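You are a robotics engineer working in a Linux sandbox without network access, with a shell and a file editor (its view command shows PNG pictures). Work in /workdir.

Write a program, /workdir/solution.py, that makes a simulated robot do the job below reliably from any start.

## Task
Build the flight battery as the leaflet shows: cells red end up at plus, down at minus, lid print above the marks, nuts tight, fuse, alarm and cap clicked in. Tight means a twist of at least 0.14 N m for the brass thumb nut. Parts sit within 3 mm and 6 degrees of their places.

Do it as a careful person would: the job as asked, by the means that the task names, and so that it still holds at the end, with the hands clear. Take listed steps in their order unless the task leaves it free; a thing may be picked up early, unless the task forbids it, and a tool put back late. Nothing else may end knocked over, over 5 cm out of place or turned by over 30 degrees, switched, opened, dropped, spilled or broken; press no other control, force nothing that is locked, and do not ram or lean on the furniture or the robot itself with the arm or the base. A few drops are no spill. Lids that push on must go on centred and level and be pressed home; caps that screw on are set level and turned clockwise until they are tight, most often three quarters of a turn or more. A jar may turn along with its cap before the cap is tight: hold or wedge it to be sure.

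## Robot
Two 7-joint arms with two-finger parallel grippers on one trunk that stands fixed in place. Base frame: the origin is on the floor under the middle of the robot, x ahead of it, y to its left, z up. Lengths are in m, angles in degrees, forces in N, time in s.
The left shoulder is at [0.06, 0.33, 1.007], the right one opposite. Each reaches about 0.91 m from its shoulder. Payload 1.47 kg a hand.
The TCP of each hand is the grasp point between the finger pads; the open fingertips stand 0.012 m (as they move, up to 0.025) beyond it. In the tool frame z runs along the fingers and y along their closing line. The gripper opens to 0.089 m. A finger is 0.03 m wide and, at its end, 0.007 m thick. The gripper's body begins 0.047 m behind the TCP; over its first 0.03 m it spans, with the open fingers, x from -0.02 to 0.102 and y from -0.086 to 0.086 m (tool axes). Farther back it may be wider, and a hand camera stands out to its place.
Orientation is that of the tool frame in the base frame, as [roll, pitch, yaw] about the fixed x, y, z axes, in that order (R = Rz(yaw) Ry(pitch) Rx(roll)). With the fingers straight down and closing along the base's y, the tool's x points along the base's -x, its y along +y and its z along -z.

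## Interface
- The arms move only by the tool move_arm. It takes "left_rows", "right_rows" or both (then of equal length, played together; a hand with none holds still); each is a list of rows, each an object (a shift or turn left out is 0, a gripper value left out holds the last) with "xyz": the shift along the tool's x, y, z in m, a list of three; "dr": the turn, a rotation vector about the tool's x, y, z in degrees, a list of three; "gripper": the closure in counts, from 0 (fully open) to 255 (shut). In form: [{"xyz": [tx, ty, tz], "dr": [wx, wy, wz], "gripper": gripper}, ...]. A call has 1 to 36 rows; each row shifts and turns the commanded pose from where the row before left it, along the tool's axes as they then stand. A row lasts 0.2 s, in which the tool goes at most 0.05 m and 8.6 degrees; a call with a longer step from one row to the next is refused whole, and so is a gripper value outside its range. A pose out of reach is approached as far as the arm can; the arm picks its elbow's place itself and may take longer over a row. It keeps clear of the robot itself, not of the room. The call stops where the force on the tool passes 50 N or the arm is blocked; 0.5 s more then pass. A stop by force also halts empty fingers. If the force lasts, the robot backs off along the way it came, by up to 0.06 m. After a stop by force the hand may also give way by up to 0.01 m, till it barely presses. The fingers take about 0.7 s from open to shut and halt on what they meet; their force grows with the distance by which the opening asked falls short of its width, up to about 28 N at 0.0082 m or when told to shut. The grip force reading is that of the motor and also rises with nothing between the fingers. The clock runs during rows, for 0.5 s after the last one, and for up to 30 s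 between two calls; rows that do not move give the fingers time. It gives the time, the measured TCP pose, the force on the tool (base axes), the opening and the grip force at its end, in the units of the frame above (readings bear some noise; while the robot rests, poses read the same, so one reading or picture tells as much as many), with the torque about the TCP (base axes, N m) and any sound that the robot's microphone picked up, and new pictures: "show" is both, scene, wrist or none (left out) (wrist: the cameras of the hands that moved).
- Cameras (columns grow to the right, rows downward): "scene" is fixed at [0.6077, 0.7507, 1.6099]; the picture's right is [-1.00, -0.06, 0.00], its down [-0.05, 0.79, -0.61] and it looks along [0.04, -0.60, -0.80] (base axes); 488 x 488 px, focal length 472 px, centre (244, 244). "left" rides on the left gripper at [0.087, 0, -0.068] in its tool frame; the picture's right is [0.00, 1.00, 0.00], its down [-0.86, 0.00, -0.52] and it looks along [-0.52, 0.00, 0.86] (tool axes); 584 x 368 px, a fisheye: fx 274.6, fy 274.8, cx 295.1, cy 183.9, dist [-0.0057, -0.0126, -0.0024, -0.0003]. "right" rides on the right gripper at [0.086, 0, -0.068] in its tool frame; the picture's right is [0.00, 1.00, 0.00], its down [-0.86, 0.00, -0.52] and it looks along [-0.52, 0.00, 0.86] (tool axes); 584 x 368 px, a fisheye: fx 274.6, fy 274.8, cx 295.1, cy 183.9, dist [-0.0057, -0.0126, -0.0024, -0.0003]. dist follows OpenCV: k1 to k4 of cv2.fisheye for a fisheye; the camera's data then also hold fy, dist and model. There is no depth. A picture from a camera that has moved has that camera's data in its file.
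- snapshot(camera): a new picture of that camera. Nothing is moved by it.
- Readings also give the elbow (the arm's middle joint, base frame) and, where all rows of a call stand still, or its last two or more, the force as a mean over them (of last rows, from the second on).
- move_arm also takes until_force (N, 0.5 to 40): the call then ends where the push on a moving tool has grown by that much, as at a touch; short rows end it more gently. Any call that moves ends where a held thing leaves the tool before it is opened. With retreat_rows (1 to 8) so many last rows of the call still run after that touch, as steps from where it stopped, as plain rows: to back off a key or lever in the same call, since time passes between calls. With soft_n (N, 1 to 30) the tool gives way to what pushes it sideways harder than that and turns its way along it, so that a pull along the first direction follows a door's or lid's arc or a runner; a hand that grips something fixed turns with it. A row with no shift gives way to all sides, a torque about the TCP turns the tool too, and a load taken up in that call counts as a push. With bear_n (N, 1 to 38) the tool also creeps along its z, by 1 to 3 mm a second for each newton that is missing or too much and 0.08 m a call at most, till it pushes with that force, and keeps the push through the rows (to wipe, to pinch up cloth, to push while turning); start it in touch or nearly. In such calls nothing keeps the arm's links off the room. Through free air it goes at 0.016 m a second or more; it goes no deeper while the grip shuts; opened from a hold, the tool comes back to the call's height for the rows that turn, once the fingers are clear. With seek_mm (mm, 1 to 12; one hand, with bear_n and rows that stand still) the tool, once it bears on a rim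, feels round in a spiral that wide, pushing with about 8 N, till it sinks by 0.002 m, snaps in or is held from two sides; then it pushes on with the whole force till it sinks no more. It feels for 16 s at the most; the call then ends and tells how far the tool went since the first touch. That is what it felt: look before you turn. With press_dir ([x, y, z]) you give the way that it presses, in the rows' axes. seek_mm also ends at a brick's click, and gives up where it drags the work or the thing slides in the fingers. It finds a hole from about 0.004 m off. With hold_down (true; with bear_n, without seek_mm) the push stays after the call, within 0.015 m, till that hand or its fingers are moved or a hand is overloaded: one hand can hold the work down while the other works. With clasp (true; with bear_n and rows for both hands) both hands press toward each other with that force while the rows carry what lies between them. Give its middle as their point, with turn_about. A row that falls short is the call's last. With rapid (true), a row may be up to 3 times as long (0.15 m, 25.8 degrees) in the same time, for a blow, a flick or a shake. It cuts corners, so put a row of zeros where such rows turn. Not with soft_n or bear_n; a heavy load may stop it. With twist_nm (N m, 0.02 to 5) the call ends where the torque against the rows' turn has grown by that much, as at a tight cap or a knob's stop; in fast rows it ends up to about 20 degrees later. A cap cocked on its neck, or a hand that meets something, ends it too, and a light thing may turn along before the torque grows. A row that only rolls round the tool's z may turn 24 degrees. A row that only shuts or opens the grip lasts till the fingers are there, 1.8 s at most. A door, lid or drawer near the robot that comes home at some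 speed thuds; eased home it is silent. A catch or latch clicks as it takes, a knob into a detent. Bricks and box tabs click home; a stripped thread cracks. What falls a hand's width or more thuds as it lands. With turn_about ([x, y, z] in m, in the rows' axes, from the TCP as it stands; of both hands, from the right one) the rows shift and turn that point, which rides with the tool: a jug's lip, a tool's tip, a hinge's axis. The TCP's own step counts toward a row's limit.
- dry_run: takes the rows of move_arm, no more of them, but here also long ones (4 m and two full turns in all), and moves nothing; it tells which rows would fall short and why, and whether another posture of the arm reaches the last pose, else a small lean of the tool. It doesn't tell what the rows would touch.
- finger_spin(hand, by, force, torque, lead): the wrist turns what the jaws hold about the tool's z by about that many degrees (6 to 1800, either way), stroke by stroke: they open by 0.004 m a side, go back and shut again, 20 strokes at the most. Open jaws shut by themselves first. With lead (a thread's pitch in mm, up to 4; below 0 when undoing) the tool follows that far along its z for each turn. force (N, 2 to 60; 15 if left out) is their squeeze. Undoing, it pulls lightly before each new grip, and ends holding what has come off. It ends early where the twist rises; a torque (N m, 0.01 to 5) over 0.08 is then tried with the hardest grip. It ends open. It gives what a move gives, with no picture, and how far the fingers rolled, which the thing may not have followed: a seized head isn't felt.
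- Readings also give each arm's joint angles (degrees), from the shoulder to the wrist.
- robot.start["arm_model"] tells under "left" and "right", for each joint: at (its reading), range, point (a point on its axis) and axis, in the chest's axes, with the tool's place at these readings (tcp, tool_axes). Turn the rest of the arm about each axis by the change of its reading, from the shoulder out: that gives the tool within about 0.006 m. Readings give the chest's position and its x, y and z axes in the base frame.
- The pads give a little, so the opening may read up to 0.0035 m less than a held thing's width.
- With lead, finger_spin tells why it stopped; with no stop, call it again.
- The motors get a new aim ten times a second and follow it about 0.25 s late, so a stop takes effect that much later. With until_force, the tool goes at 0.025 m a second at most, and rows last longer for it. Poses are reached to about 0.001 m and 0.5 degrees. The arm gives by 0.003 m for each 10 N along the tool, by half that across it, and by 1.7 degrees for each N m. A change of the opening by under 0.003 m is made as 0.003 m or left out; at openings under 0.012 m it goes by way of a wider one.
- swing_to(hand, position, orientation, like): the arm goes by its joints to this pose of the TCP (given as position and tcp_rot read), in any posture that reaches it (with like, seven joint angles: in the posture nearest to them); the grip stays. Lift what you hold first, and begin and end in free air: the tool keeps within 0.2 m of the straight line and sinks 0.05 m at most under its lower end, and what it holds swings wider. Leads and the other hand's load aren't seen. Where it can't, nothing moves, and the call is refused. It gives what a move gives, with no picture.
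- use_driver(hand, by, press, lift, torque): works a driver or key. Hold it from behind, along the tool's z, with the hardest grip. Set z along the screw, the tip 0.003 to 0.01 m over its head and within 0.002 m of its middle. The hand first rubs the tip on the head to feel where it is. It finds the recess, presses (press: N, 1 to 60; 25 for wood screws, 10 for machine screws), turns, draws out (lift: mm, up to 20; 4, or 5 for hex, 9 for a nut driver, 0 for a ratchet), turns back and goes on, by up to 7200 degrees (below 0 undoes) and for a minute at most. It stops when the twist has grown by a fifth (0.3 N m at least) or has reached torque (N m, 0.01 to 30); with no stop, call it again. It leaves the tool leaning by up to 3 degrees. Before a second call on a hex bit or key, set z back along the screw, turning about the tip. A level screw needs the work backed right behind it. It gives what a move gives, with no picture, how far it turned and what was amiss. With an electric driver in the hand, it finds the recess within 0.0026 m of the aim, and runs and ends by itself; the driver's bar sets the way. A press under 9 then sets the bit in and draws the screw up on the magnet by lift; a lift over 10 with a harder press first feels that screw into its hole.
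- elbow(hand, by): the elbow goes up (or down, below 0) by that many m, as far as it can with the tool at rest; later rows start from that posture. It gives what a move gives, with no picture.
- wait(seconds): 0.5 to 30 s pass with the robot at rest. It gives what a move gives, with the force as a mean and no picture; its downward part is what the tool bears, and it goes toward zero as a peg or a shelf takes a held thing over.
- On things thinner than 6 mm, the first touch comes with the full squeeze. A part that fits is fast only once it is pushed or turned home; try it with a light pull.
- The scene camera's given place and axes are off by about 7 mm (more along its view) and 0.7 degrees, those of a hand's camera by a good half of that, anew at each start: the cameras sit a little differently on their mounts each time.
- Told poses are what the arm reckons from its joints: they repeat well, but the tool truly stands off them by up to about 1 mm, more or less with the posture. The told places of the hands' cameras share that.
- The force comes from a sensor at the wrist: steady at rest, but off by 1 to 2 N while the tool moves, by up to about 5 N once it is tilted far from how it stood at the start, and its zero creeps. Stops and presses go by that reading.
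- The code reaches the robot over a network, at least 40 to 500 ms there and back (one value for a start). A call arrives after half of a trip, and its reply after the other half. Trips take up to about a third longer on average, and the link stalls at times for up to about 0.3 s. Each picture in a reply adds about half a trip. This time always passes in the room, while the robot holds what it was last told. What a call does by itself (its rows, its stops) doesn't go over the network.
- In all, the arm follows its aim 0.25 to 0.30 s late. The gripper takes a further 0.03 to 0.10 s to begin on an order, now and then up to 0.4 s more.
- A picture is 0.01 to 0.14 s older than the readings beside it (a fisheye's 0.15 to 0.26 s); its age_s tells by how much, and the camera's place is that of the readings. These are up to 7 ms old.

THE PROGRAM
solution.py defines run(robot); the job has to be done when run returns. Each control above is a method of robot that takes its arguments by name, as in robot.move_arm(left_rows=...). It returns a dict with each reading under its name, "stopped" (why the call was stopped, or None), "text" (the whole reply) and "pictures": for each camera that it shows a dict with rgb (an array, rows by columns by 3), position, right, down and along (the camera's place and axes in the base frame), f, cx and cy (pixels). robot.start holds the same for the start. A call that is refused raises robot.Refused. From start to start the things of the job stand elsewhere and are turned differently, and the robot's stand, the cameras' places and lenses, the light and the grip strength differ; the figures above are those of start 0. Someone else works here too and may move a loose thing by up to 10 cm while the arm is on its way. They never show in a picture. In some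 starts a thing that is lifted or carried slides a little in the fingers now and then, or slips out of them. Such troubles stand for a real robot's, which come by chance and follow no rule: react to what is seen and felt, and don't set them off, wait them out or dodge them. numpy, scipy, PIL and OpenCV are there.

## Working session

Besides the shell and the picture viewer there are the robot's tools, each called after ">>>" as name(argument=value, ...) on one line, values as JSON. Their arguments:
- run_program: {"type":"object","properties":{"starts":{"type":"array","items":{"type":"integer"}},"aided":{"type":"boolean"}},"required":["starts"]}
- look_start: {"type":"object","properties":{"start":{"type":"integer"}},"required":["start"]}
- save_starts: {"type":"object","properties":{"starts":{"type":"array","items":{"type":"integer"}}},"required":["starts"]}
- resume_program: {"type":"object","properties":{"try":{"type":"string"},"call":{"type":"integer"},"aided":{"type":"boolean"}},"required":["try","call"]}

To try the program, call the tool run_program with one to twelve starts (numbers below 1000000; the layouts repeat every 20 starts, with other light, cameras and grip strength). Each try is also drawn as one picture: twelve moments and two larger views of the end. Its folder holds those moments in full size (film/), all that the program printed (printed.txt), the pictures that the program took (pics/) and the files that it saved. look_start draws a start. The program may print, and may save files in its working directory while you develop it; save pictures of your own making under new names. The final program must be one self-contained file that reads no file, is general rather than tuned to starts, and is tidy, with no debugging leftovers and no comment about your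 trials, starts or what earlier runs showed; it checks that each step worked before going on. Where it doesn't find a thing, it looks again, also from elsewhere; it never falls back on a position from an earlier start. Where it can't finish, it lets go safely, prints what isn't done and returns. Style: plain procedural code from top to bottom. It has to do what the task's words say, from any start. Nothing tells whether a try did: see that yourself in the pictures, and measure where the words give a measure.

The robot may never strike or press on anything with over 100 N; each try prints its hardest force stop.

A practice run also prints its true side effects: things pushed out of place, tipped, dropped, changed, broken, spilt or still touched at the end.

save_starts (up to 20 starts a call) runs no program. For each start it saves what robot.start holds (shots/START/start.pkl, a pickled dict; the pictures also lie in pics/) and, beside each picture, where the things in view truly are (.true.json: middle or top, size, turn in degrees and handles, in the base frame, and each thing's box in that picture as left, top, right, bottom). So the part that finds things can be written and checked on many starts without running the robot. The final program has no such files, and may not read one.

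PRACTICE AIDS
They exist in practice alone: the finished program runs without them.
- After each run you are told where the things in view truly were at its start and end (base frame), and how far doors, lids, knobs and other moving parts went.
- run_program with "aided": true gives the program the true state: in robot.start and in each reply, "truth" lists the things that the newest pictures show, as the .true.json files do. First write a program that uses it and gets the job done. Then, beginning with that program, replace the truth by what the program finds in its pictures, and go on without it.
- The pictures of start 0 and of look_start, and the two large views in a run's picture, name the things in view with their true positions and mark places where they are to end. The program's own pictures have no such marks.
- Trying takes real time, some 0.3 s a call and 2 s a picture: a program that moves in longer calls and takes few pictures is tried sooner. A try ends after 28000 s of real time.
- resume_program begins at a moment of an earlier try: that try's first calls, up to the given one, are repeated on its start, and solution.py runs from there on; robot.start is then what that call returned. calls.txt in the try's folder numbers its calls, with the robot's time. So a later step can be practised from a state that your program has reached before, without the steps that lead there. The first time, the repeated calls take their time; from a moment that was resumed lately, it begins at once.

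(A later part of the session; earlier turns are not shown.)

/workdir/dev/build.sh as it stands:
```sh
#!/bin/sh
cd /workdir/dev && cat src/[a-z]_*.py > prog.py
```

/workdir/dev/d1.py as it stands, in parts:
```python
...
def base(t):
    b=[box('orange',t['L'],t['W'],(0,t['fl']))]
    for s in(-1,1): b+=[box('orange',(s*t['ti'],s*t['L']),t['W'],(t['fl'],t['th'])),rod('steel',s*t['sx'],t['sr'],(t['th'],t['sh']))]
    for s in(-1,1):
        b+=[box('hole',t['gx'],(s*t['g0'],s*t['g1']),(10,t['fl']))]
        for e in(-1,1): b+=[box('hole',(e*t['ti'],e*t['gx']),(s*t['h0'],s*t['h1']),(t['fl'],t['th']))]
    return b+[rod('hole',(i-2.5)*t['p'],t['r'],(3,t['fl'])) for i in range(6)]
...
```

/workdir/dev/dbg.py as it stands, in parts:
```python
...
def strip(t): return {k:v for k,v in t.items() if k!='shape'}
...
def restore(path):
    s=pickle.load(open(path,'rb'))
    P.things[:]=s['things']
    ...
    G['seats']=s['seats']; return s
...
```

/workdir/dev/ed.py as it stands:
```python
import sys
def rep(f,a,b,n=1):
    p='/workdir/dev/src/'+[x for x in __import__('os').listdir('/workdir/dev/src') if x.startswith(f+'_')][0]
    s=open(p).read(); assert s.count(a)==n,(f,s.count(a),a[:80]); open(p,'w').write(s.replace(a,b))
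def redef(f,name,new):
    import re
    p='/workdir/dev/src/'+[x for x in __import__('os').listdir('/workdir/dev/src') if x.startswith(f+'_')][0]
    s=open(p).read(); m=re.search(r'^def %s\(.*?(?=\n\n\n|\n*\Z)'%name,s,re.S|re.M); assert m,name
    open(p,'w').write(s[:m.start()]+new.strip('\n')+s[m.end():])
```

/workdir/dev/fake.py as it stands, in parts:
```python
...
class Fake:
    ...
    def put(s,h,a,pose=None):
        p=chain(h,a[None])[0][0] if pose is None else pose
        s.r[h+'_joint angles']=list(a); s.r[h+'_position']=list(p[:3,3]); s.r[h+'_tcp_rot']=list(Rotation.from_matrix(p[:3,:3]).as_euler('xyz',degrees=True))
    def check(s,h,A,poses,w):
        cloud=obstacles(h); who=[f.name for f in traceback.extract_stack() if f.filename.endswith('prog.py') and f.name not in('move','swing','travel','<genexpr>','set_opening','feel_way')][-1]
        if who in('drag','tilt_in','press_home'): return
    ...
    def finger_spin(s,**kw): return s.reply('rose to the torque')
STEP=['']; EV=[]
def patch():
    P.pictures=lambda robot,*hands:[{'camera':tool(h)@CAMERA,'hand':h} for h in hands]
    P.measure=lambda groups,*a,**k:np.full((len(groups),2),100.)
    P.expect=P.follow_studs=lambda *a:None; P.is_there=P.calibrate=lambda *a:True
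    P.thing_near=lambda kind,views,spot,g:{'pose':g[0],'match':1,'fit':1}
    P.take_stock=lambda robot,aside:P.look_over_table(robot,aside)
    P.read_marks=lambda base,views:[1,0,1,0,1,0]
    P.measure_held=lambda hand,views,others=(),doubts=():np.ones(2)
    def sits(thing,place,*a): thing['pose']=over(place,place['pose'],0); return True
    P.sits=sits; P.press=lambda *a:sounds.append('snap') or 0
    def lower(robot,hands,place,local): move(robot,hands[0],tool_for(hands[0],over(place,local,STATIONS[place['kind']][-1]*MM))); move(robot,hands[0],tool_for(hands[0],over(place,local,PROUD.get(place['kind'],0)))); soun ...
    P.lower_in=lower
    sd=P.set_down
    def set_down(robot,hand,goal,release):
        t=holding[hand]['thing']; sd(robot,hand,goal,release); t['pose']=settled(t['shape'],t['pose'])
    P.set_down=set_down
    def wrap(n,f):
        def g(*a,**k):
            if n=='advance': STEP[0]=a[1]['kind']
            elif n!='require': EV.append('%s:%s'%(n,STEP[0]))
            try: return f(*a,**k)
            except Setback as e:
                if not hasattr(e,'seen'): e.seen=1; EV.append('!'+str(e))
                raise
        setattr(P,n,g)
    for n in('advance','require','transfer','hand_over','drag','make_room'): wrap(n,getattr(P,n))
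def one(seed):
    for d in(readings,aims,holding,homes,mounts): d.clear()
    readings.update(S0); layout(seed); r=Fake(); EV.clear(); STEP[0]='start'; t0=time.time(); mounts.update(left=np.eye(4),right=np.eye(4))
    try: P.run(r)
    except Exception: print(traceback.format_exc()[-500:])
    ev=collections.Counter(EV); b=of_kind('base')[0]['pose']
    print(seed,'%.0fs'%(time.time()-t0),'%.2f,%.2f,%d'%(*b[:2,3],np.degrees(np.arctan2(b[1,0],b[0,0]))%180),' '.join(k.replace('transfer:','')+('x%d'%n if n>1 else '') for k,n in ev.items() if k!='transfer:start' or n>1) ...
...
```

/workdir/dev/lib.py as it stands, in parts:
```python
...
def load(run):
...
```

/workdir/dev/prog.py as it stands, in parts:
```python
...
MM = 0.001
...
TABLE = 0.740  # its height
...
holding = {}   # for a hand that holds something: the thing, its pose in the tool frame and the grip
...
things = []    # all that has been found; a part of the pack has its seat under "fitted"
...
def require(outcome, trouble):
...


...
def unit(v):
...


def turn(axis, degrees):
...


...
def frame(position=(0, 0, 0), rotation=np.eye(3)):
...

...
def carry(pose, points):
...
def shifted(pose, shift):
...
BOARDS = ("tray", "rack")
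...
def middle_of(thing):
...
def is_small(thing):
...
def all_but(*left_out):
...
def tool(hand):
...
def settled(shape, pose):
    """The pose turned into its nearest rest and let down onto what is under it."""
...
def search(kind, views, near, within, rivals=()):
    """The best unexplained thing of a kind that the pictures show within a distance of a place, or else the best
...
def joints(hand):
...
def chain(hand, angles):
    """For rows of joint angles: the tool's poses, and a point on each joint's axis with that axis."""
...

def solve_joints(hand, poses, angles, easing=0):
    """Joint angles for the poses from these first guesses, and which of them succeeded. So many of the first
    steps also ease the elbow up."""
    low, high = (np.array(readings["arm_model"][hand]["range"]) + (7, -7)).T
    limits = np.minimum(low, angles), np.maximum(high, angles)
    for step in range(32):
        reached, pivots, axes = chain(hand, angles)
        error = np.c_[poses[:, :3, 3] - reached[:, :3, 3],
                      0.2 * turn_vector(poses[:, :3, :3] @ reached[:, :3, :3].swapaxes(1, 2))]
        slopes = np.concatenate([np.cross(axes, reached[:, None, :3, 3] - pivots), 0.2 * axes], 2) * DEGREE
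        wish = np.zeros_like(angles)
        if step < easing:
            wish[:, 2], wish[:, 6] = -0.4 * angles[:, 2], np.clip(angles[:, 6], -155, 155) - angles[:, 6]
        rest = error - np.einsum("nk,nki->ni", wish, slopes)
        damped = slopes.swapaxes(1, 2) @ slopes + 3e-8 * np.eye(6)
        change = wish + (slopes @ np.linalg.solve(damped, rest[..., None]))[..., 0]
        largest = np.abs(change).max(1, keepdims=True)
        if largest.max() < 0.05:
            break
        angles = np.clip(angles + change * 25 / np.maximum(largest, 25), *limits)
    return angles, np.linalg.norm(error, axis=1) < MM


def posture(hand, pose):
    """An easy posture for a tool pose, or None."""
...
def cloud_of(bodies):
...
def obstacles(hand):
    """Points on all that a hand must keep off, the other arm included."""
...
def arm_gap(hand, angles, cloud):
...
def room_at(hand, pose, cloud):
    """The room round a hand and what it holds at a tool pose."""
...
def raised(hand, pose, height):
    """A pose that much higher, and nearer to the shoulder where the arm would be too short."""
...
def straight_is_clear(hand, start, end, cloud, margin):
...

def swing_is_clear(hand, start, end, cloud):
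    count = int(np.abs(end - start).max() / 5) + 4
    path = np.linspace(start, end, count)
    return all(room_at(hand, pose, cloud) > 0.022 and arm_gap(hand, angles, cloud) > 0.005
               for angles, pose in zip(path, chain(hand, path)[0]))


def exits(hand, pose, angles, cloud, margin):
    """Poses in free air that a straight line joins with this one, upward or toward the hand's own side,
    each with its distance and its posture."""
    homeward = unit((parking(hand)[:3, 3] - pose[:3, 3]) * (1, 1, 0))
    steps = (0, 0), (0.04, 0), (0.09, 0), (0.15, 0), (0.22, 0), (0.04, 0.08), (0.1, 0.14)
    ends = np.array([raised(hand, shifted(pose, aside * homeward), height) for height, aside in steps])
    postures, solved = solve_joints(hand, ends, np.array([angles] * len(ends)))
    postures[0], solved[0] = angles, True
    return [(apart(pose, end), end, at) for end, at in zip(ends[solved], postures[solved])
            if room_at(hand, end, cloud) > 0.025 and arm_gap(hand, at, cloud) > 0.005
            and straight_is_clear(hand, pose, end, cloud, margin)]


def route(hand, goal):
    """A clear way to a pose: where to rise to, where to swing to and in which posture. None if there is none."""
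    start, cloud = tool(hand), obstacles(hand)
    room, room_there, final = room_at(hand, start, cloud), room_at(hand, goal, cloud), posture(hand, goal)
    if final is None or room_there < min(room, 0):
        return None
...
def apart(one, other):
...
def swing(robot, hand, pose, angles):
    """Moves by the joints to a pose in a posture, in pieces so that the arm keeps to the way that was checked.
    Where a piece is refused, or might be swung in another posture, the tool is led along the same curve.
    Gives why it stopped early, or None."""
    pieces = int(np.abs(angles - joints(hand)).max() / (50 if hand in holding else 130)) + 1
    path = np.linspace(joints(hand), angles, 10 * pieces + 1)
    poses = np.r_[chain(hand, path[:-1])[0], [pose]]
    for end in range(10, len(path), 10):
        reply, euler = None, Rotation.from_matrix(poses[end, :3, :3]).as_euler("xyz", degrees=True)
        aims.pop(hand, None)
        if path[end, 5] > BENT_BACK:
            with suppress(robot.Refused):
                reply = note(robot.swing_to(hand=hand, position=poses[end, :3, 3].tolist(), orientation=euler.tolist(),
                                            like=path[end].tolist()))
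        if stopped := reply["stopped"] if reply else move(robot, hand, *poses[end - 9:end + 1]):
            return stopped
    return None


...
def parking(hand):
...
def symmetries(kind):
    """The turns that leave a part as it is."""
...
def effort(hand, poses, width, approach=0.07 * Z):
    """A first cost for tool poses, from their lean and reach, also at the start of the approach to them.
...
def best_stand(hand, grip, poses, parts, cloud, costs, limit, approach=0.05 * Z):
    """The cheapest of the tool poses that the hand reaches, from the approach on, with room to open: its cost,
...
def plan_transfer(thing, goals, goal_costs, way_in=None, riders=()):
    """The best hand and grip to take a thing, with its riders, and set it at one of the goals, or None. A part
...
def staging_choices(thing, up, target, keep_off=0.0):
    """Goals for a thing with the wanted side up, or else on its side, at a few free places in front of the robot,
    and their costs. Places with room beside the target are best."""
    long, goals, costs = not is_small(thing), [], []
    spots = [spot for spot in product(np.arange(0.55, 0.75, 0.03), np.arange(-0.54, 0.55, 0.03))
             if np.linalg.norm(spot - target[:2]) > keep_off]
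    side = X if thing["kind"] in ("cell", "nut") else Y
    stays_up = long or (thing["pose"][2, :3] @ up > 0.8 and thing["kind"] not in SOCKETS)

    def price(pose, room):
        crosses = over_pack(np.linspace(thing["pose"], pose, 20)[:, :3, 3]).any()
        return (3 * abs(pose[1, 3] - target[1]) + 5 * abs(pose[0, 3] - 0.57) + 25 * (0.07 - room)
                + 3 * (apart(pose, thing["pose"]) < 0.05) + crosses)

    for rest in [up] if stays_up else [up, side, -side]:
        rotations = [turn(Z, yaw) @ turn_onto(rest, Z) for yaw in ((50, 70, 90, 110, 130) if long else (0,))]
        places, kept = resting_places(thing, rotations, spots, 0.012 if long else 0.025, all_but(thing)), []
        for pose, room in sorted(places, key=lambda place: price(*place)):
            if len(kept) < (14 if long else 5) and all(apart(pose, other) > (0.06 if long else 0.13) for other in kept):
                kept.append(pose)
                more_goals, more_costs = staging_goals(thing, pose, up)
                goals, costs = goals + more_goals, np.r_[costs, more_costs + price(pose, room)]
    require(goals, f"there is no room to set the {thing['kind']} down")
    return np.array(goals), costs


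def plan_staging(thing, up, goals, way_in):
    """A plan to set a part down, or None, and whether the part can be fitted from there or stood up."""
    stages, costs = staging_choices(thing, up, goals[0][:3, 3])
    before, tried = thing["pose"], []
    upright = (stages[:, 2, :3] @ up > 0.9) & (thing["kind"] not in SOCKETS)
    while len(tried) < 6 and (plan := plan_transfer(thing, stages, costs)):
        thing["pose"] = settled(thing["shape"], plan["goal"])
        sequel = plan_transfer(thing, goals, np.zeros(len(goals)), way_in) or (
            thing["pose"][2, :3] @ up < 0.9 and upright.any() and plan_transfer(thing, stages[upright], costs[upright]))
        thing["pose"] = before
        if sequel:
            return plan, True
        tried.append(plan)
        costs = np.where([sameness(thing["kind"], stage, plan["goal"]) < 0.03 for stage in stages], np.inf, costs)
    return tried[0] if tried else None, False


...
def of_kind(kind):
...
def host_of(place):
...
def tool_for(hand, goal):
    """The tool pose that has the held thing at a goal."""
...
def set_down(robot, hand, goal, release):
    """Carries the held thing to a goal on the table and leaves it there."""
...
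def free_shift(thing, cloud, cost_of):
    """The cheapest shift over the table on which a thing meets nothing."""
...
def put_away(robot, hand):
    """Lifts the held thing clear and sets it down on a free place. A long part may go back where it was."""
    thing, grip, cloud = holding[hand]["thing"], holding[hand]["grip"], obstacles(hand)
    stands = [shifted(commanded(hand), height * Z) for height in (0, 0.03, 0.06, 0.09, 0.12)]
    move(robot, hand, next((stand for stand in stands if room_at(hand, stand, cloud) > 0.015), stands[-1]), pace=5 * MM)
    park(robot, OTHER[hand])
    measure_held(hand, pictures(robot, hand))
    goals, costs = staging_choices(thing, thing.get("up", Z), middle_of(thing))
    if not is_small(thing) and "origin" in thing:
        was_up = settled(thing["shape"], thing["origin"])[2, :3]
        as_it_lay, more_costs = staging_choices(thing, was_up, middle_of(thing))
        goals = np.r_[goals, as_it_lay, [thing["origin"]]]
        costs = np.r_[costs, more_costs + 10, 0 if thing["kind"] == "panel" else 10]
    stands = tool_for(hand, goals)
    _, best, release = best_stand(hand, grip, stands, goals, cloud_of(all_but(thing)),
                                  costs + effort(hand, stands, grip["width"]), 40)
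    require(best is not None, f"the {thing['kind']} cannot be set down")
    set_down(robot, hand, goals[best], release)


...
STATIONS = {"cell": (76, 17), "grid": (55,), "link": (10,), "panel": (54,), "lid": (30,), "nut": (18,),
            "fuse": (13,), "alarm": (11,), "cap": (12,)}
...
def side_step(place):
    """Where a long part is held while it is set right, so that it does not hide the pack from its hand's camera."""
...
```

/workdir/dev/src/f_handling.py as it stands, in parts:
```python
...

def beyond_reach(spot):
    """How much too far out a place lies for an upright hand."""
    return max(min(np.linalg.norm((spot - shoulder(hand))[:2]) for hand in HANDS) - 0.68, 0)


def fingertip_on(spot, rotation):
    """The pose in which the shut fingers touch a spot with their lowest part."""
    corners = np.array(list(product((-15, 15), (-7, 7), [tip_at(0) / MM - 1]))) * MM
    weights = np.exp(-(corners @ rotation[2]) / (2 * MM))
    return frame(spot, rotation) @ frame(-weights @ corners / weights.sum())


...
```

```bash
cd /workdir/dev; cat > plan_view.py <<'EOF'
# top view of the model: things, optional marks
from prog import *
import cv2
def top(marks=(),name='a.png'):
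    im=np.full((560,1300,3),235,np.uint8); px=lambda p:(int((0.65-p[1])*1000),int((1.02-p[0])*1000))
    cv2.line(im,px((0.482,0.65)),px((0.482,-0.65)),(0,0,0),1)
    for t in things:
        for p in carry(t['pose'],t['shape']['edges'][0]): cv2.circle(im,px(p),0,(60,60,200) if 'fitted' in t else (150,110,40) if t['kind'] in BOARDS else (0,120,0),1)
    for c,pts in marks:
        for p in pts: cv2.circle(im,px(p),2,c,-1)
    cv2.imwrite(name,im)
EOF
cat > t63.py <<'EOF'
import dbg,sys,time,prog as P
from plan_view import *
s=dbg.restore('/workdir/runs/039_start800/state0953.pkl'); place=s['args'][0]; lid,=of_kind('lid')
goals=host_of(place)['pose']@place['pose']@symmetries('lid'); way=side_step(place)+(STATIONS['lid'][0]+25)*MM*Z
st,c=staging_choices(lid,Z,goals[0][:3,3]); before=lid['pose']; good=[]
for g,k in zip(st,c):
    if g[2,3]-settled(lid['shape'],g)[2,3]>0.001: continue
    lid['pose']=before; p=plan_transfer(lid,g[None],np.zeros(1)); lid['pose']=g; q=plan_transfer(lid,goals,np.zeros(1),way)
    print(g[:2,3].round(2),int(np.degrees(np.arctan2(g[1,0],g[0,0]))),round(k,1),p and (p['hand'],round(p['cost'],1)),q and (q['hand'],round(q['cost'],1)))
lid['pose']=before; top([((255,0,0),st[:,:3,3])])
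EOF
python3 t63.py
```

```text
[ 0.73 -0.03] 89 0.9 None None
[ 0.73 -0.03] -90 0.9 None ('right', np.float64(2.2))
[0.7  0.03] 89 1.5 None None
[0.7  0.03] -90 1.5 None None
[ 0.67 -0.03] 89 1.9 None None
[ 0.67 -0.03] -90 1.9 None None
[ 0.55 -0.  ] 89 2.4 ('right', np.float64(6.3)) None
[0.55 0.  ] -90 2.4 None None
```

View /workdir/dev/a.png

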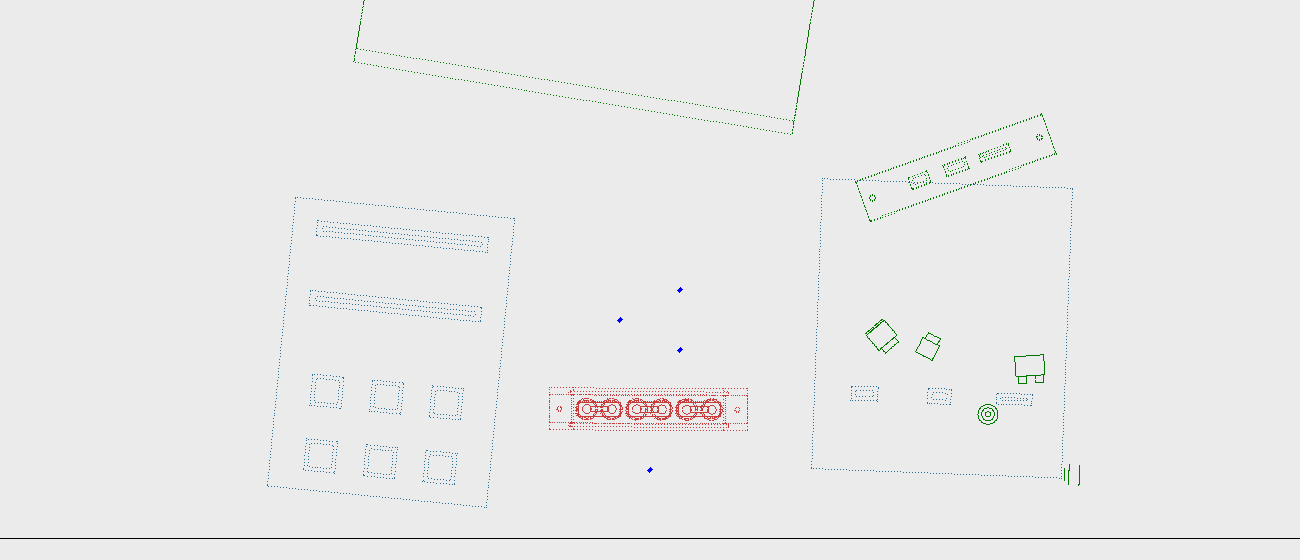

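```bash
cd /workdir/dev; cat > t64.py <<'EOF'
import dbg,sys,time,prog as P
from plan_view import *
s=dbg.restore('/workdir/runs/039_start800/state1095.pkl'); hand='right'; lid=holding[hand]['thing']
goal=shifted(tool_for(hand,frame((0.73,-0.03,0.74),turn(Z,-90))),0.04*Z); start=tool(hand); cloud=obstacles(hand)
final=posture(hand,goal); print(joints(hand).round(),final.round(),room_at(hand,start,cloud),room_at(hand,goal,cloud))
A=exits(hand,start,joints(hand),cloud,0.009); B=exits(hand,goal,final,cloud,0.009)
for e in A+B: print(round(e[0],2),e[1][:3,3].round(3),e[2].round())
for a in A[-3:]:
  for b in B[-3:]:
    path=np.linspace(a[2],b[2],12); print([(int(1000*room_at(hand,p,cloud)),int(1000*arm_gap(hand,q,cloud))) for q,p in zip(path,chain(hand,path)[0])])
EOF
python3 t64.py
```

```text
[  23.   58.    4.   52.   -1.   75. -154.] [25. 62. -0. 47. -3. 65. 26.] 0.01629878125736351 0.04
0.0 [ 0.73 -0.03  0.82] [25. 62. -0. 47. -3. 65. 26.]
0.04 [ 0.72 -0.03  0.86] [25. 56. -0. 52. -3. 67. 26.]
0.09 [ 0.71 -0.04  0.91] [25. 51. -0. 52. -3. 71. 26.]
0.15 [ 0.69 -0.04  0.97] [25. 46. -0. 52. -2. 77. 25.]
0.23 [ 0.67 -0.06  1.04] [25. 40. -0. 50. -2. 85. 25.]
0.09 [ 0.68 -0.1   0.86] [21. 40. -0. 79. -2. 55. 22.]
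0.17 [ 0.65 -0.15  0.92] [18. 27. -1. 91. -2. 57. 19.]
```

```bash
cd /workdir/dev; cat > t65.py <<'EOF'
import glob,re,pickle,numpy as np,os
import prog as P
for d in sorted(glob.glob('/workdir/runs/0[23]*_*')+glob.glob('/workdir/runs/04*')):
    try: L=open(d+'/log.txt').readlines()
    except: continue
    for i,l in enumerate(L):
        m=re.search(r'^ *(\d+).*SETBACK (\w+) the (\w+) slipped',l)
        if not m or m[2]=='pick': continue
        call,kind=int(m[1]),m[3]; f=d+'/state%04d.pkl'%call
        if not os.path.exists(f): continue
        s=pickle.load(open(f,'rb')); h=[re.search(r'plan\((\w+)',x)[1] for x in L[:i] if '> pick' in x][-1]
        r=s['readings']; from scipy.spatial.transform import Rotation as R
        p=np.array(r[h+'_position'])+0.015*R.from_euler('xyz',r[h+'_tcp_rot'],degrees=True).as_matrix()[:,2]
        f=next((re.sub(r' +',' ',x.split('= ')[-1][:55]).strip() for x in L[i:] if '< search(%s'%kind in x),'')
        o=[re.search(r'\[(.*?)\]',x)[1] for x in L[:i] if '> pick' in x][-1]
        print(d[-12:].replace('_start',' '),'DROP' if any('DROP' in x for x in L[i-4:i]) else '',m[2],kind,'from',np.array(o.split(),float)[:2].astype(int),'at',(p*1000).astype(int),'->',re.sub(r'\.\d*|up.*','',f))
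EOF
python3 t65.py
```

```text
020 203  offer link from [ 658 -137] at [636 -95 825] -> link[ 647 -114 747] 
020 203  lower_in panel from [795 240] at [575  -1 857] -> panel[740 239 792] 
020 218  offer panel from [753 376] at [638 103 970] -> panel[704 108 741 ] 
021 221  offer grid from [731  31] at [648   7 890] -> grid[730 23 754] 
021 225  offer cell from [692 296] at [649 247 906] -> cell[645 258 781] 
021 227  offer cell from [704 391] at [ 506  424 1007] -> cell[556 454 749] 
025 246  offer cell from [506 314] at [594 191 936] -> None
025 257  set_down base from [655 -20] at [605  32 797] -> base[603 1 799] 
025 257  lower_in cell from [658 194] at [605 -11 828] -> cell[605 -11 778] 
031 300 DROP watch link from [ 494 -240] at [606  50 896] -> link[604 52 825] 
031 300 DROP align panel from [713 256] at [573   2 886] -> panel[578 -2 784] 
031 302 DROP watch panel from [727 301] at [528  18 964] -> None
031 303 DROP set_down base from [705 -50] at [601 -33 841] -> base[574 -33 799] 
031 303 DROP offer cell from [570 240] at [561  38 885] -> cell[560 38 780] 
031 303 DROP watch panel from [726 240] at [529   0 965] -> panel[533 -18 787 ] 
031 304 DROP watch grid from [ 711 -282] at [599  20 897] -> grid[601 19 752] 
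031 304  set_down link from [669   0] at [ 589 -420  777] -> link[ 570 -402 748] 
031 307 DROP offer cell from [580 172] at [676 -18 884] -> cell[637 -44 762] 
031 307 DROP offer grid from [ 639 -449] at [ 635 -453  837] -> grid[ 639 -446 751] 
031 307 DROP align nut from [ 510 -252] at [683 -27 892] -> nut[ 566 -312 750] 
031 307 DROP align cap from [ 665 -237] at [590  68 905] -> cap[592 71 863] 
031 309 DROP watch panel from [735 326] at [587  -3 965] -> panel[544 -0 749] 
031 311 DROP lower_in grid from [ 769 -286] at [635 -43 876] -> grid[627 -47 825] 
031 314 DROP set_down fuse from [ 607 -293] at [ 581 -419  786] -> fuse[ 600 -402 744] 
031 315 DROP offer cell from [633 197] at [590 -30 885] -> cell[589 -31 779 ] 
031 315 DROP align panel from [740 320] at [621  30 898] -> panel[614 30 784] 
032 403  offer cell from [634 239] at [633 239 892] -> cell[634 239 781] 
032 403  offer lid from [ 549 -119] at [ 548 -120  880] -> lid[ 551 -117 750 ] 
032 403  set_down cap from [ 655 -341] at [ 640 -133  890] -> cap[670 -32 746] 
032 412  offer cell from [628 313] at [613 182 904] -> cell[678 252 757] 
034 411  offer cell from [618 234] at [618 235 893] -> cell[590 229 765] 
034 411  set_down lid from [ 895 -337] at [ 862 -308  815] -> lid[ 879 -319 754] 
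034 414  offer cell from [682 392] at [677 207 891] -> cell[701 210 750] 
034 414  offer cell from [700 210] at [709 176 884] -> cell[717 153 775] 
034 417  offer cell from [727 271] at [610 -37 944] -> cell[ 667 -179 757] 
034 419  offer cell from [683 327] at [678 239 894] -> cell[684 296 782] 
035 500 DROP watch grid from [ 740 -292] at [650  -1 899] -> grid[650 -1 752] 
035 500 DROP watch link from [ 495 -240] at [610  49 896] -> 
035 500 DROP offer nut from [ 606 -337] at [ 662 -132  876] -> nut[ 662 -132 748] 
035 502 DROP watch grid from [ 721 -384] at [650  -1 897] -> grid[649 -1 751] 
035 502 DROP watch link from [ 562 -277] at [610  47 895] -> 
035 502 DROP offer cap from [ 653 -239] at [ 647 -239  898] -> cap[ 629 -221 761] 
035 502  offer cap from [ 628 -218] at [ 614 -194  840] -> cap[ 493 -250 745] 
035 503  offer panel from [726 241] at [663  16 965] -> panel[714 7 742] 
035 503 DROP watch fuse from [ 687 -406] at [534 -27 899] -> fuse[692 -7 744] 
035 503 DROP set_down cap from [ 662 -341] at [ 578 -179  785] -> cap[ 586 -174 746] 
035 504 DROP watch cell from [573 219] at [610  25 944] -> 
035 504 DROP watch cell from [644 335] at [609   1 943] -> 
035 504 DROP watch grid from [ 711 -281] at [650  15 898] -> grid[660 13 752] 
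035 507 DROP set_down base from [622  87] at [632 -25 791] -> base[612 -0 800 ] 
035 507 DROP offer fuse from [ 731 -312] at [ 632 -130  849] -> fuse[721 -74 746] 
035 507 DROP offer cap from [ 665 -238] at [561  38 912] -> 
035 509 DROP watch link from [527  74] at [609  48 897] -> 
035 509 DROP watch panel from [737 324] at [576  -2 965] -> panel[535 -2 750] 
035 509 DROP watch alarm from [ 561 -154] at [631  -2 897] -> alarm[680 -2 758] 
035 509 DROP offer cap from [ 614 -225] at [ 582 -240  881] -> cap[ 656 -437 750] 
035 512 DROP offer cell from [605 482] at [604  99 944] -> 
035 515 DROP offer grid from [ 702 -429] at [650  30 899] -> grid[650 31 752] 
035 515 DROP offer panel from [732 311] at [649  31 965] -> panel[687 29 742] 
035 516 DROP set_down base from [652 -69] at [610 -32 795] -> base[609 -2 800] 
035 516 DROP offer grid from [ 750 -213] at [649   0 897] -> grid[662 1 753] 
035 516 DROP offer panel from [731 227] at [516  -1 965] -> panel[524 -1 787] 
035 516 DROP offer alarm from [ 649 -233] at [699  -8 912] -> alarm[ 732 -137 752] 
035 516  offer alarm from [ 731 -138] at [ 688 -102  915] -> alarm[838 -79 749] 
035 518 DROP watch grid from [ 759 -398] at [624  -9 897] -> grid[623 -11 756 ] 
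035 518 DROP offer panel from [732 375] at [ 620    2 1005] -> panel[615 6 785] 
035 518 DROP offer panel from [662 376] at [572  69 966] -> panel[598 47 744] 
035 518 DROP offer fuse from [ 671 -371] at [ 611 -175  878] -> None
037 602  offer cell from [643 233] at [657  94 910] -> cell[656 108 750] 
037 602  offer panel from [739 309] at [646  11 964] -> panel[674 30 752 ] 
038 710  offer grid from [ 719 -256] at [ 698 -144  848] -> grid[ 685 -130 759] 
038 714  align panel from [667 373] at [598  16 887] -> panel[643 16 740] 
038 717  offer cell from [593 202] at [592 201 893] -> cell[594 201 782 ] 
038 719  set_down base from [678 -70] at [610  33 792] -> base[609 -0 799] 
039 800  offer link from [551 -78] at [551 -79 875] -> link[548 -87 750] 
039 802  offer lid from [729  30] at [651   0 897] -> lid[661 0 750] 
039 802  set_down nut from [ 524 -132] at [ 544 -205  796] -> nut[ 561 -219 758] 
039 802  set_down nut from [ 550 -209] at [ 486 -243  792] -> nut[620 -51 754] 
039 803  set_down cell from [ 547 -150] at [525 -64 900] -> cell[634 239 782 ] 
```

```bash
cd /workdir/dev; cat > /tmp/e1.py <<'EOF'
from ed import *
redef('d','swing_is_clear','''
def swing_path(hand, start, end):
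    """The postures from one to another, in pieces of ten steps. What the hand holds is kept from swinging out
    toward the table's edge."""
    pieces = int(np.abs(end - start).max() / (50 if hand in holding else 130)) + 1
    knots = np.linspace(start, end, pieces + 1)
    if hand in holding:
        poses = chain(hand, knots)[0]
        poses[:, 0, 3] = np.maximum(poses[:, 0, 3], np.linspace(*poses[[0, -1], 0, 3], len(knots)))
        bent, solved = solve_joints(hand, poses, knots)
        knots[solved] = bent[solved]
    return np.concatenate([np.linspace(*ends, 10, endpoint=False) for ends in zip(knots, knots[1:])] + [[end]])


def swing_is_clear(hand, start, end, cloud):
    knots = swing_path(hand, start, end)[::10]
    path = np.concatenate([np.linspace(one, other, int(np.abs(other - one).max() / 5) + 3)
                           for one, other in zip(knots, knots[1:])])
    return all(room_at(hand, pose, cloud) > 0.022 and arm_gap(hand, angles, cloud) > 0.005
               for angles, pose in zip(path, chain(hand, path)[0]))
''')
redef('d','exits','''
def exits(hand, pose, angles, cloud, margin):
    """Poses in free air that a straight line joins with this one, each with its distance and its posture. They lie
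    upward or toward the hand's own side, or failing that any way and closer past things."""
    homeward = unit((parking(hand)[:3, 3] - pose[:3, 3]) * (1, 1, 0))
    steps = (0, 0), (0.04, 0), (0.09, 0), (0.15, 0), (0.22, 0), (0.04, 0.08), (0.1, 0.14)
    usual = [(height, aside * homeward) for height, aside in steps]
    rare = product((0.03, 0.08, 0.14, 0.2), [0.03 * turn(Z, angle) @ homeward for angle in range(0, 360, 60)])
    for ways, least in ((usual, margin), ([*usual, *rare], min(margin, 2 * MM))):
        ends = np.array([raised(hand, shifted(pose, aside), height) for height, aside in ways])
        postures, solved = solve_joints(hand, ends, np.array([angles] * len(ends)))
        postures[0], solved[0] = angles, True
        if found := [(apart(pose, end), end, at) for end, at in zip(ends[solved], postures[solved])
                     if room_at(hand, end, cloud) > 0.025 and arm_gap(hand, at, cloud) > 0.005
                     and straight_is_clear(hand, pose, end, cloud, least)]:
            break
    return found
''')
rep('d','''    pieces = int(np.abs(angles - joints(hand)).max() / (50 if hand in holding else 130)) + 1
    path = np.linspace(joints(hand), angles, 10 * pieces + 1)
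''','''    path = swing_path(hand, joints(hand), angles)
''')
rep('f','''    _, best, release = best_stand(hand, grip, stands, goals, cloud_of(all_but(thing)),
                                  costs + effort(hand, stands, grip["width"]), 40)
    require(best is not None, f"the {thing['kind']} cannot be set down")
    set_down(robot, hand, goals[best], release)
''','''    costs, cloud = costs + effort(hand, stands, grip["width"]), cloud_of(all_but(thing))
    for _ in range(8):
        _, best, release = best_stand(hand, grip, stands, goals, cloud, costs, 40)
        require(best is not None, f"the {thing['kind']} cannot be set down")
        if route(hand, shifted(stands[best], 0.04 * Z)):
            break
        costs[np.linalg.norm((goals - goals[best])[:, :3, 3], axis=1) < 0.03] = np.inf
    set_down(robot, hand, goals[best], release)
''')
rep('e','np.arange(0.55, 0.75, 0.03)','np.arange(0.55, 0.8 if long else 0.75, 0.03)')
rep('e','''        return (3 * abs(pose[1, 3] - target[1]) + 5 * abs(pose[0, 3] - 0.57) + 25 * (0.07 - room)
''','''        return (3 * abs(pose[1, 3] - target[1]) + 5 * abs(pose[0, 3] - 0.63) + (50 if long else 25) * (0.07 - room)
''')
rep('e','len(tried) < 6','len(tried) < 8')
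EOF
PYTHONPATH=. python3 /tmp/e1.py; ./build.sh; python3 t64.py | head -12; python3 t63.py
```

```text
[  23.   58.    4.   52.   -1.   75. -154.] [25. 62. -0. 47. -3. 65. 26.] 0.01629878125736351 0.04
0.15 [ 0.64 -0.05  0.97] [  23.   44.    4.   51.   -1.   89. -154.]
0.23 [ 0.61 -0.06  1.04] [  23.   38.    5.   50.   -0.   97. -154.]
0.04 [ 0.68 -0.06  0.85] [  21.   56.    4.   51.   -1.   78. -157.]
0.09 [ 0.67 -0.07  0.9 ] [  21.   51.    4.   52.   -1.   83. -156.]
0.08 [ 0.66 -0.05  0.9 ] [  22.   50.    4.   53.   -1.   82. -155.]
0.14 [ 0.65 -0.06  0.96] [  21.   46.    4.   51.   -1.   88. -155.]
0.15 [ 0.66 -0.07  0.96] [  21.   45.    4.   52.   -1.   88. -156.]
0.14 [ 0.65 -0.06  0.96] [  22.   45.    4.   52.   -1.   88. -155.]
0.14 [ 0.64 -0.03  0.96] [  24.   45.    5.   52.   -1.   88. -152.]
0.15 [ 0.63 -0.02  0.96] [  25.   45.    5.   52.   -1.   88. -151.]
0.14 [ 0.64 -0.04  0.96] [  24.   46.    5.   51.   -1.   88. -153.]
[ 0.73 -0.03] 89 0.6 None None
[ 0.73 -0.03] -90 0.6 None ('right', np.float64(2.2))
[ 0.79 -0.03] 89 0.9 ('right', np.float64(6.3)) None
[ 0.79 -0.03] -90 0.9 None None
[0.79 0.03] 49 1.7 None None
[0.79 0.03] -130 1.7 None ('right', np.float64(3.3))
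[ 0.79 -0.3 ] 89 1.8 ('right', np.float64(6.2)) None
[ 0.79 -0.3 ] -90 1.8 None None
[0.7  0.03] 89 2.0 None None
[0.7  0.03] -90 2.0 None None
[ 0.67 -0.03] 89 2.9 None None
[ 0.67 -0.03] -90 2.9 None None
[0.79 0.45] 129 3.3 None None
[0.79 0.45] -50 3.3 None ('left', np.float64(2.2))
[ 0.55 -0.  ] 89 4.0 ('right', np.float64(6.3)) None
[0.55 0.  ] -90 4.0 None None
```

```bash
cd /workdir/dev; cat > /tmp/e1.py <<'EOF'
from ed import *
rep('e','''                + 3 * (apart(pose, thing["pose"]) < 0.05) + crosses)''','''                + 3 * (apart(pose, thing["pose"]) < 0.05) + crosses + 30 * long * beyond_reach(pose[:3, 3]))''')
s=open('/workdir/dev/src/f_handling.py').read()
a=s.index('def beyond_reach'); b=s.index('def fingertip_on'); d=s[a:b]
open('/workdir/dev/src/f_handling.py','w').write(s[:a]+s[b:])
rep('d','def solve_joints',d+'def solve_joints')
EOF
PYTHONPATH=. python3 /tmp/e1.py; ./build.sh; python3 t63.py
python3 - <<'EOF'
s=open('fake.py').read()
s=s.replace("    P.read_marks=lambda base,views:[1,0,1,0,1,0]\n","""    def marks(base,views):
        if (base['pose'][1,0]>0)!=(os.environ.get('FLIP')=='1'): base['pose']=base['pose']@frame(rotation=turn(Z,180))
        return [1,0,1,0,1,0]
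    P.read_marks=marks
""")
s=s.replace("        p=chain(h,a[None])[0][0] if pose is None else pose\n","""        p=chain(h,a[None])[0][0] if pose is None else pose
        if h in holding and holding[h]['thing']['kind'] not in('base','rack'):
            Q=chain(h,np.linspace(joints(h),a,5))[0]; XS.append((holding[h]['thing']['kind'],(Q@holding[h]['pose']@np.r_[holding[h]['thing']['shape']['middle'],1])[:,:3]))
""")
s=s.replace("STEP=['']; EV=[]","STEP=['']; EV=[]; XS=[]")
s=s.replace("ev=collections.Counter(EV);","risk=sum(np.mean(np.exp(-(q[:,0]-0.482)/(0.01+0.4*np.maximum(q[:,2]-TABLE,0)))) for k,q in XS); low=sorted((round(q[:,0].min(),2),k) for k,q in XS)[:3]; print('risk %.1f of %d'%(risk,len(XS)),' '.join('%s%.2f'%(k,x) for x,k in low),end=' | '); XS.clear()\n    ev=collections.Counter(EV);")
open('fake.py','w').write(s)
EOF
(FLIP=0 timeout 560 python3 fake.py "[0,2,11,8]" > /tmp/a1.txt 2>&1) & (FLIP=1 timeout 560 python3 fake.py "[0,2,11,8]" > /tmp/a2.txt 2>&1); wait; cat /tmp/a1.txt /tmp/a2.txt
```

```text
[ 0.73 -0.03] 89 2.2 None None
[ 0.73 -0.03] -90 2.2 None ('right', np.float64(2.2))
[0.7  0.03] 89 2.8 None None
[0.7  0.03] -90 2.8 None None
[ 0.67 -0.03] 89 2.9 None None
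[ 0.67 -0.03] -90 2.9 None None
[ 0.79 -0.3 ] 89 3.3 ('right', np.float64(6.2)) None
[ 0.79 -0.3 ] -90 3.3 None None
[ 0.79 -0.06] 89 3.9 ('right', np.float64(6.3)) None
[ 0.79 -0.06] -90 3.9 None None
[ 0.55 -0.  ] 89 4.0 ('right', np.float64(6.3)) None
[0.55 0.  ] -90 4.0 None None
[0.76 0.03] 129 4.3 ('right', np.float64(6.3)) None
[0.76 0.03] -50 4.3 None ('left', np.float64(1.9))
[0.79 0.45] 129 5.1 None None
[0.79 0.45] -50 5.1 None ('left', np.float64(2.2))
Not done: it does not get any further. Still to fit: 1 lid, 1 fuse, 1 cap, 2 nut, 1 alarm.
risk 10.8 of 222 link0.50 link0.50 link0.50 | 0 433s 0.61,-0.00,89 lidx20 
risk 18.3 of 186 nut0.50 nut0.50 nut0.50 | 2 112s 0.61,0.00,89 startx2 lid nutx2 
risk 16.9 of 187 link0.50 link0.50 link0.50 | 0 125s 0.61,-0.00,89 lid nutx2 fuse 
risk 20.0 of 195 nut0.50 nut0.50 nut0.50 | 2 90s 0.61,0.00,89 startx2 lid nutx2 
risk 16.1 of 178 cell0.51 cell0.51 cell0.51 | 11 102s 0.63,-0.04,89 startx2 lid nut fuse 
Not done: the rack cannot be slid. Still to fit: 1 lid, 1 panel, 1 fuse, 1 cap, 2 nut, 1 alarm.
risk 13.6 of 91 cell0.53 cell0.53 cell0.54 | 8 56s 0.57,0.03,69 !the rack cannot be slidx20 
```

```bash
cd /workdir/dev; cat > /tmp/e1.py <<'EOF'
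from ed import *
rep('e','(50 if long else 25) * (0.07 - room)','25 * (0.07 - room)')
rep('e','30 * long * beyond_reach','60 * long * beyond_reach')
rep('e','len(tried) < 8','len(tried) < (6 if is_small(thing) else 14)')
EOF
PYTHONPATH=. python3 /tmp/e1.py; ./build.sh; python3 t63.py; cat > t66.py <<'EOF'
from fake import *
import fake, plan_view
patch(); sl=P.slide
def slide(robot,thing,riders,cost_of,angle=0):
    shift=free_shift(thing,cloud_of(all_but(thing,*riders)),cost_of); print('shift',shift,[r['kind'] for r in riders],middle_of(thing))
    r=sl(robot,thing,riders,cost_of,angle)
    if not r: plan_view.top(); os._exit(0)
    return r
P.slide=slide
one(int(sys.argv[1]))
EOF
FLIP=1 python3 -u t66.py 8
```

```text
[0.67 0.03] 89 1.6 None None
[0.67 0.03] -90 1.6 None None
[ 0.67 -0.03] 89 1.6 None None
[ 0.67 -0.03] -90 1.6 None None
[ 0.55 -0.  ] 89 2.7 ('right', np.float64(6.3)) None
[0.55 0.  ] -90 2.7 None None
[ 0.73 -0.06] 89 3.5 None ('right', np.float64(3.7))
[ 0.73 -0.06] -90 3.5 None ('right', np.float64(1.3))
[ 0.76 -0.3 ] 69 3.5 ('right', np.float64(6.4)) ('right', np.float64(2.4))
[ 0.76 -0.3 ] -110 3.5 None ('right', np.float64(0.5))
[ 0.73 -0.  ] 89 4.6 None None
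[0.73 0.  ] -90 4.6 None ('left', np.float64(2.7))
[0.79 0.45] 129 6.3 None None
[0.79 0.45] -50 6.3 None ('left', np.float64(2.2))
[ 0.79 -0.06] 89 6.9 ('right', np.float64(6.3)) None
[ 0.79 -0.06] -90 6.9 None None
[0.79 0.06] 49 7.4 None None
[0.79 0.06] -130 7.4 None ('right', np.float64(4.0))
[ 0.79 -0.  ] 89 8.3 ('right', np.float64(6.3)) None
[0.79 0.  ] -90 8.3 None None
shift [-0.1  0.   0. ] ['panel', 'panel'] [0.73 0.38 0.75]
shift [0. 0. 0.] ['panel'] [0.63 0.38 0.75]
```

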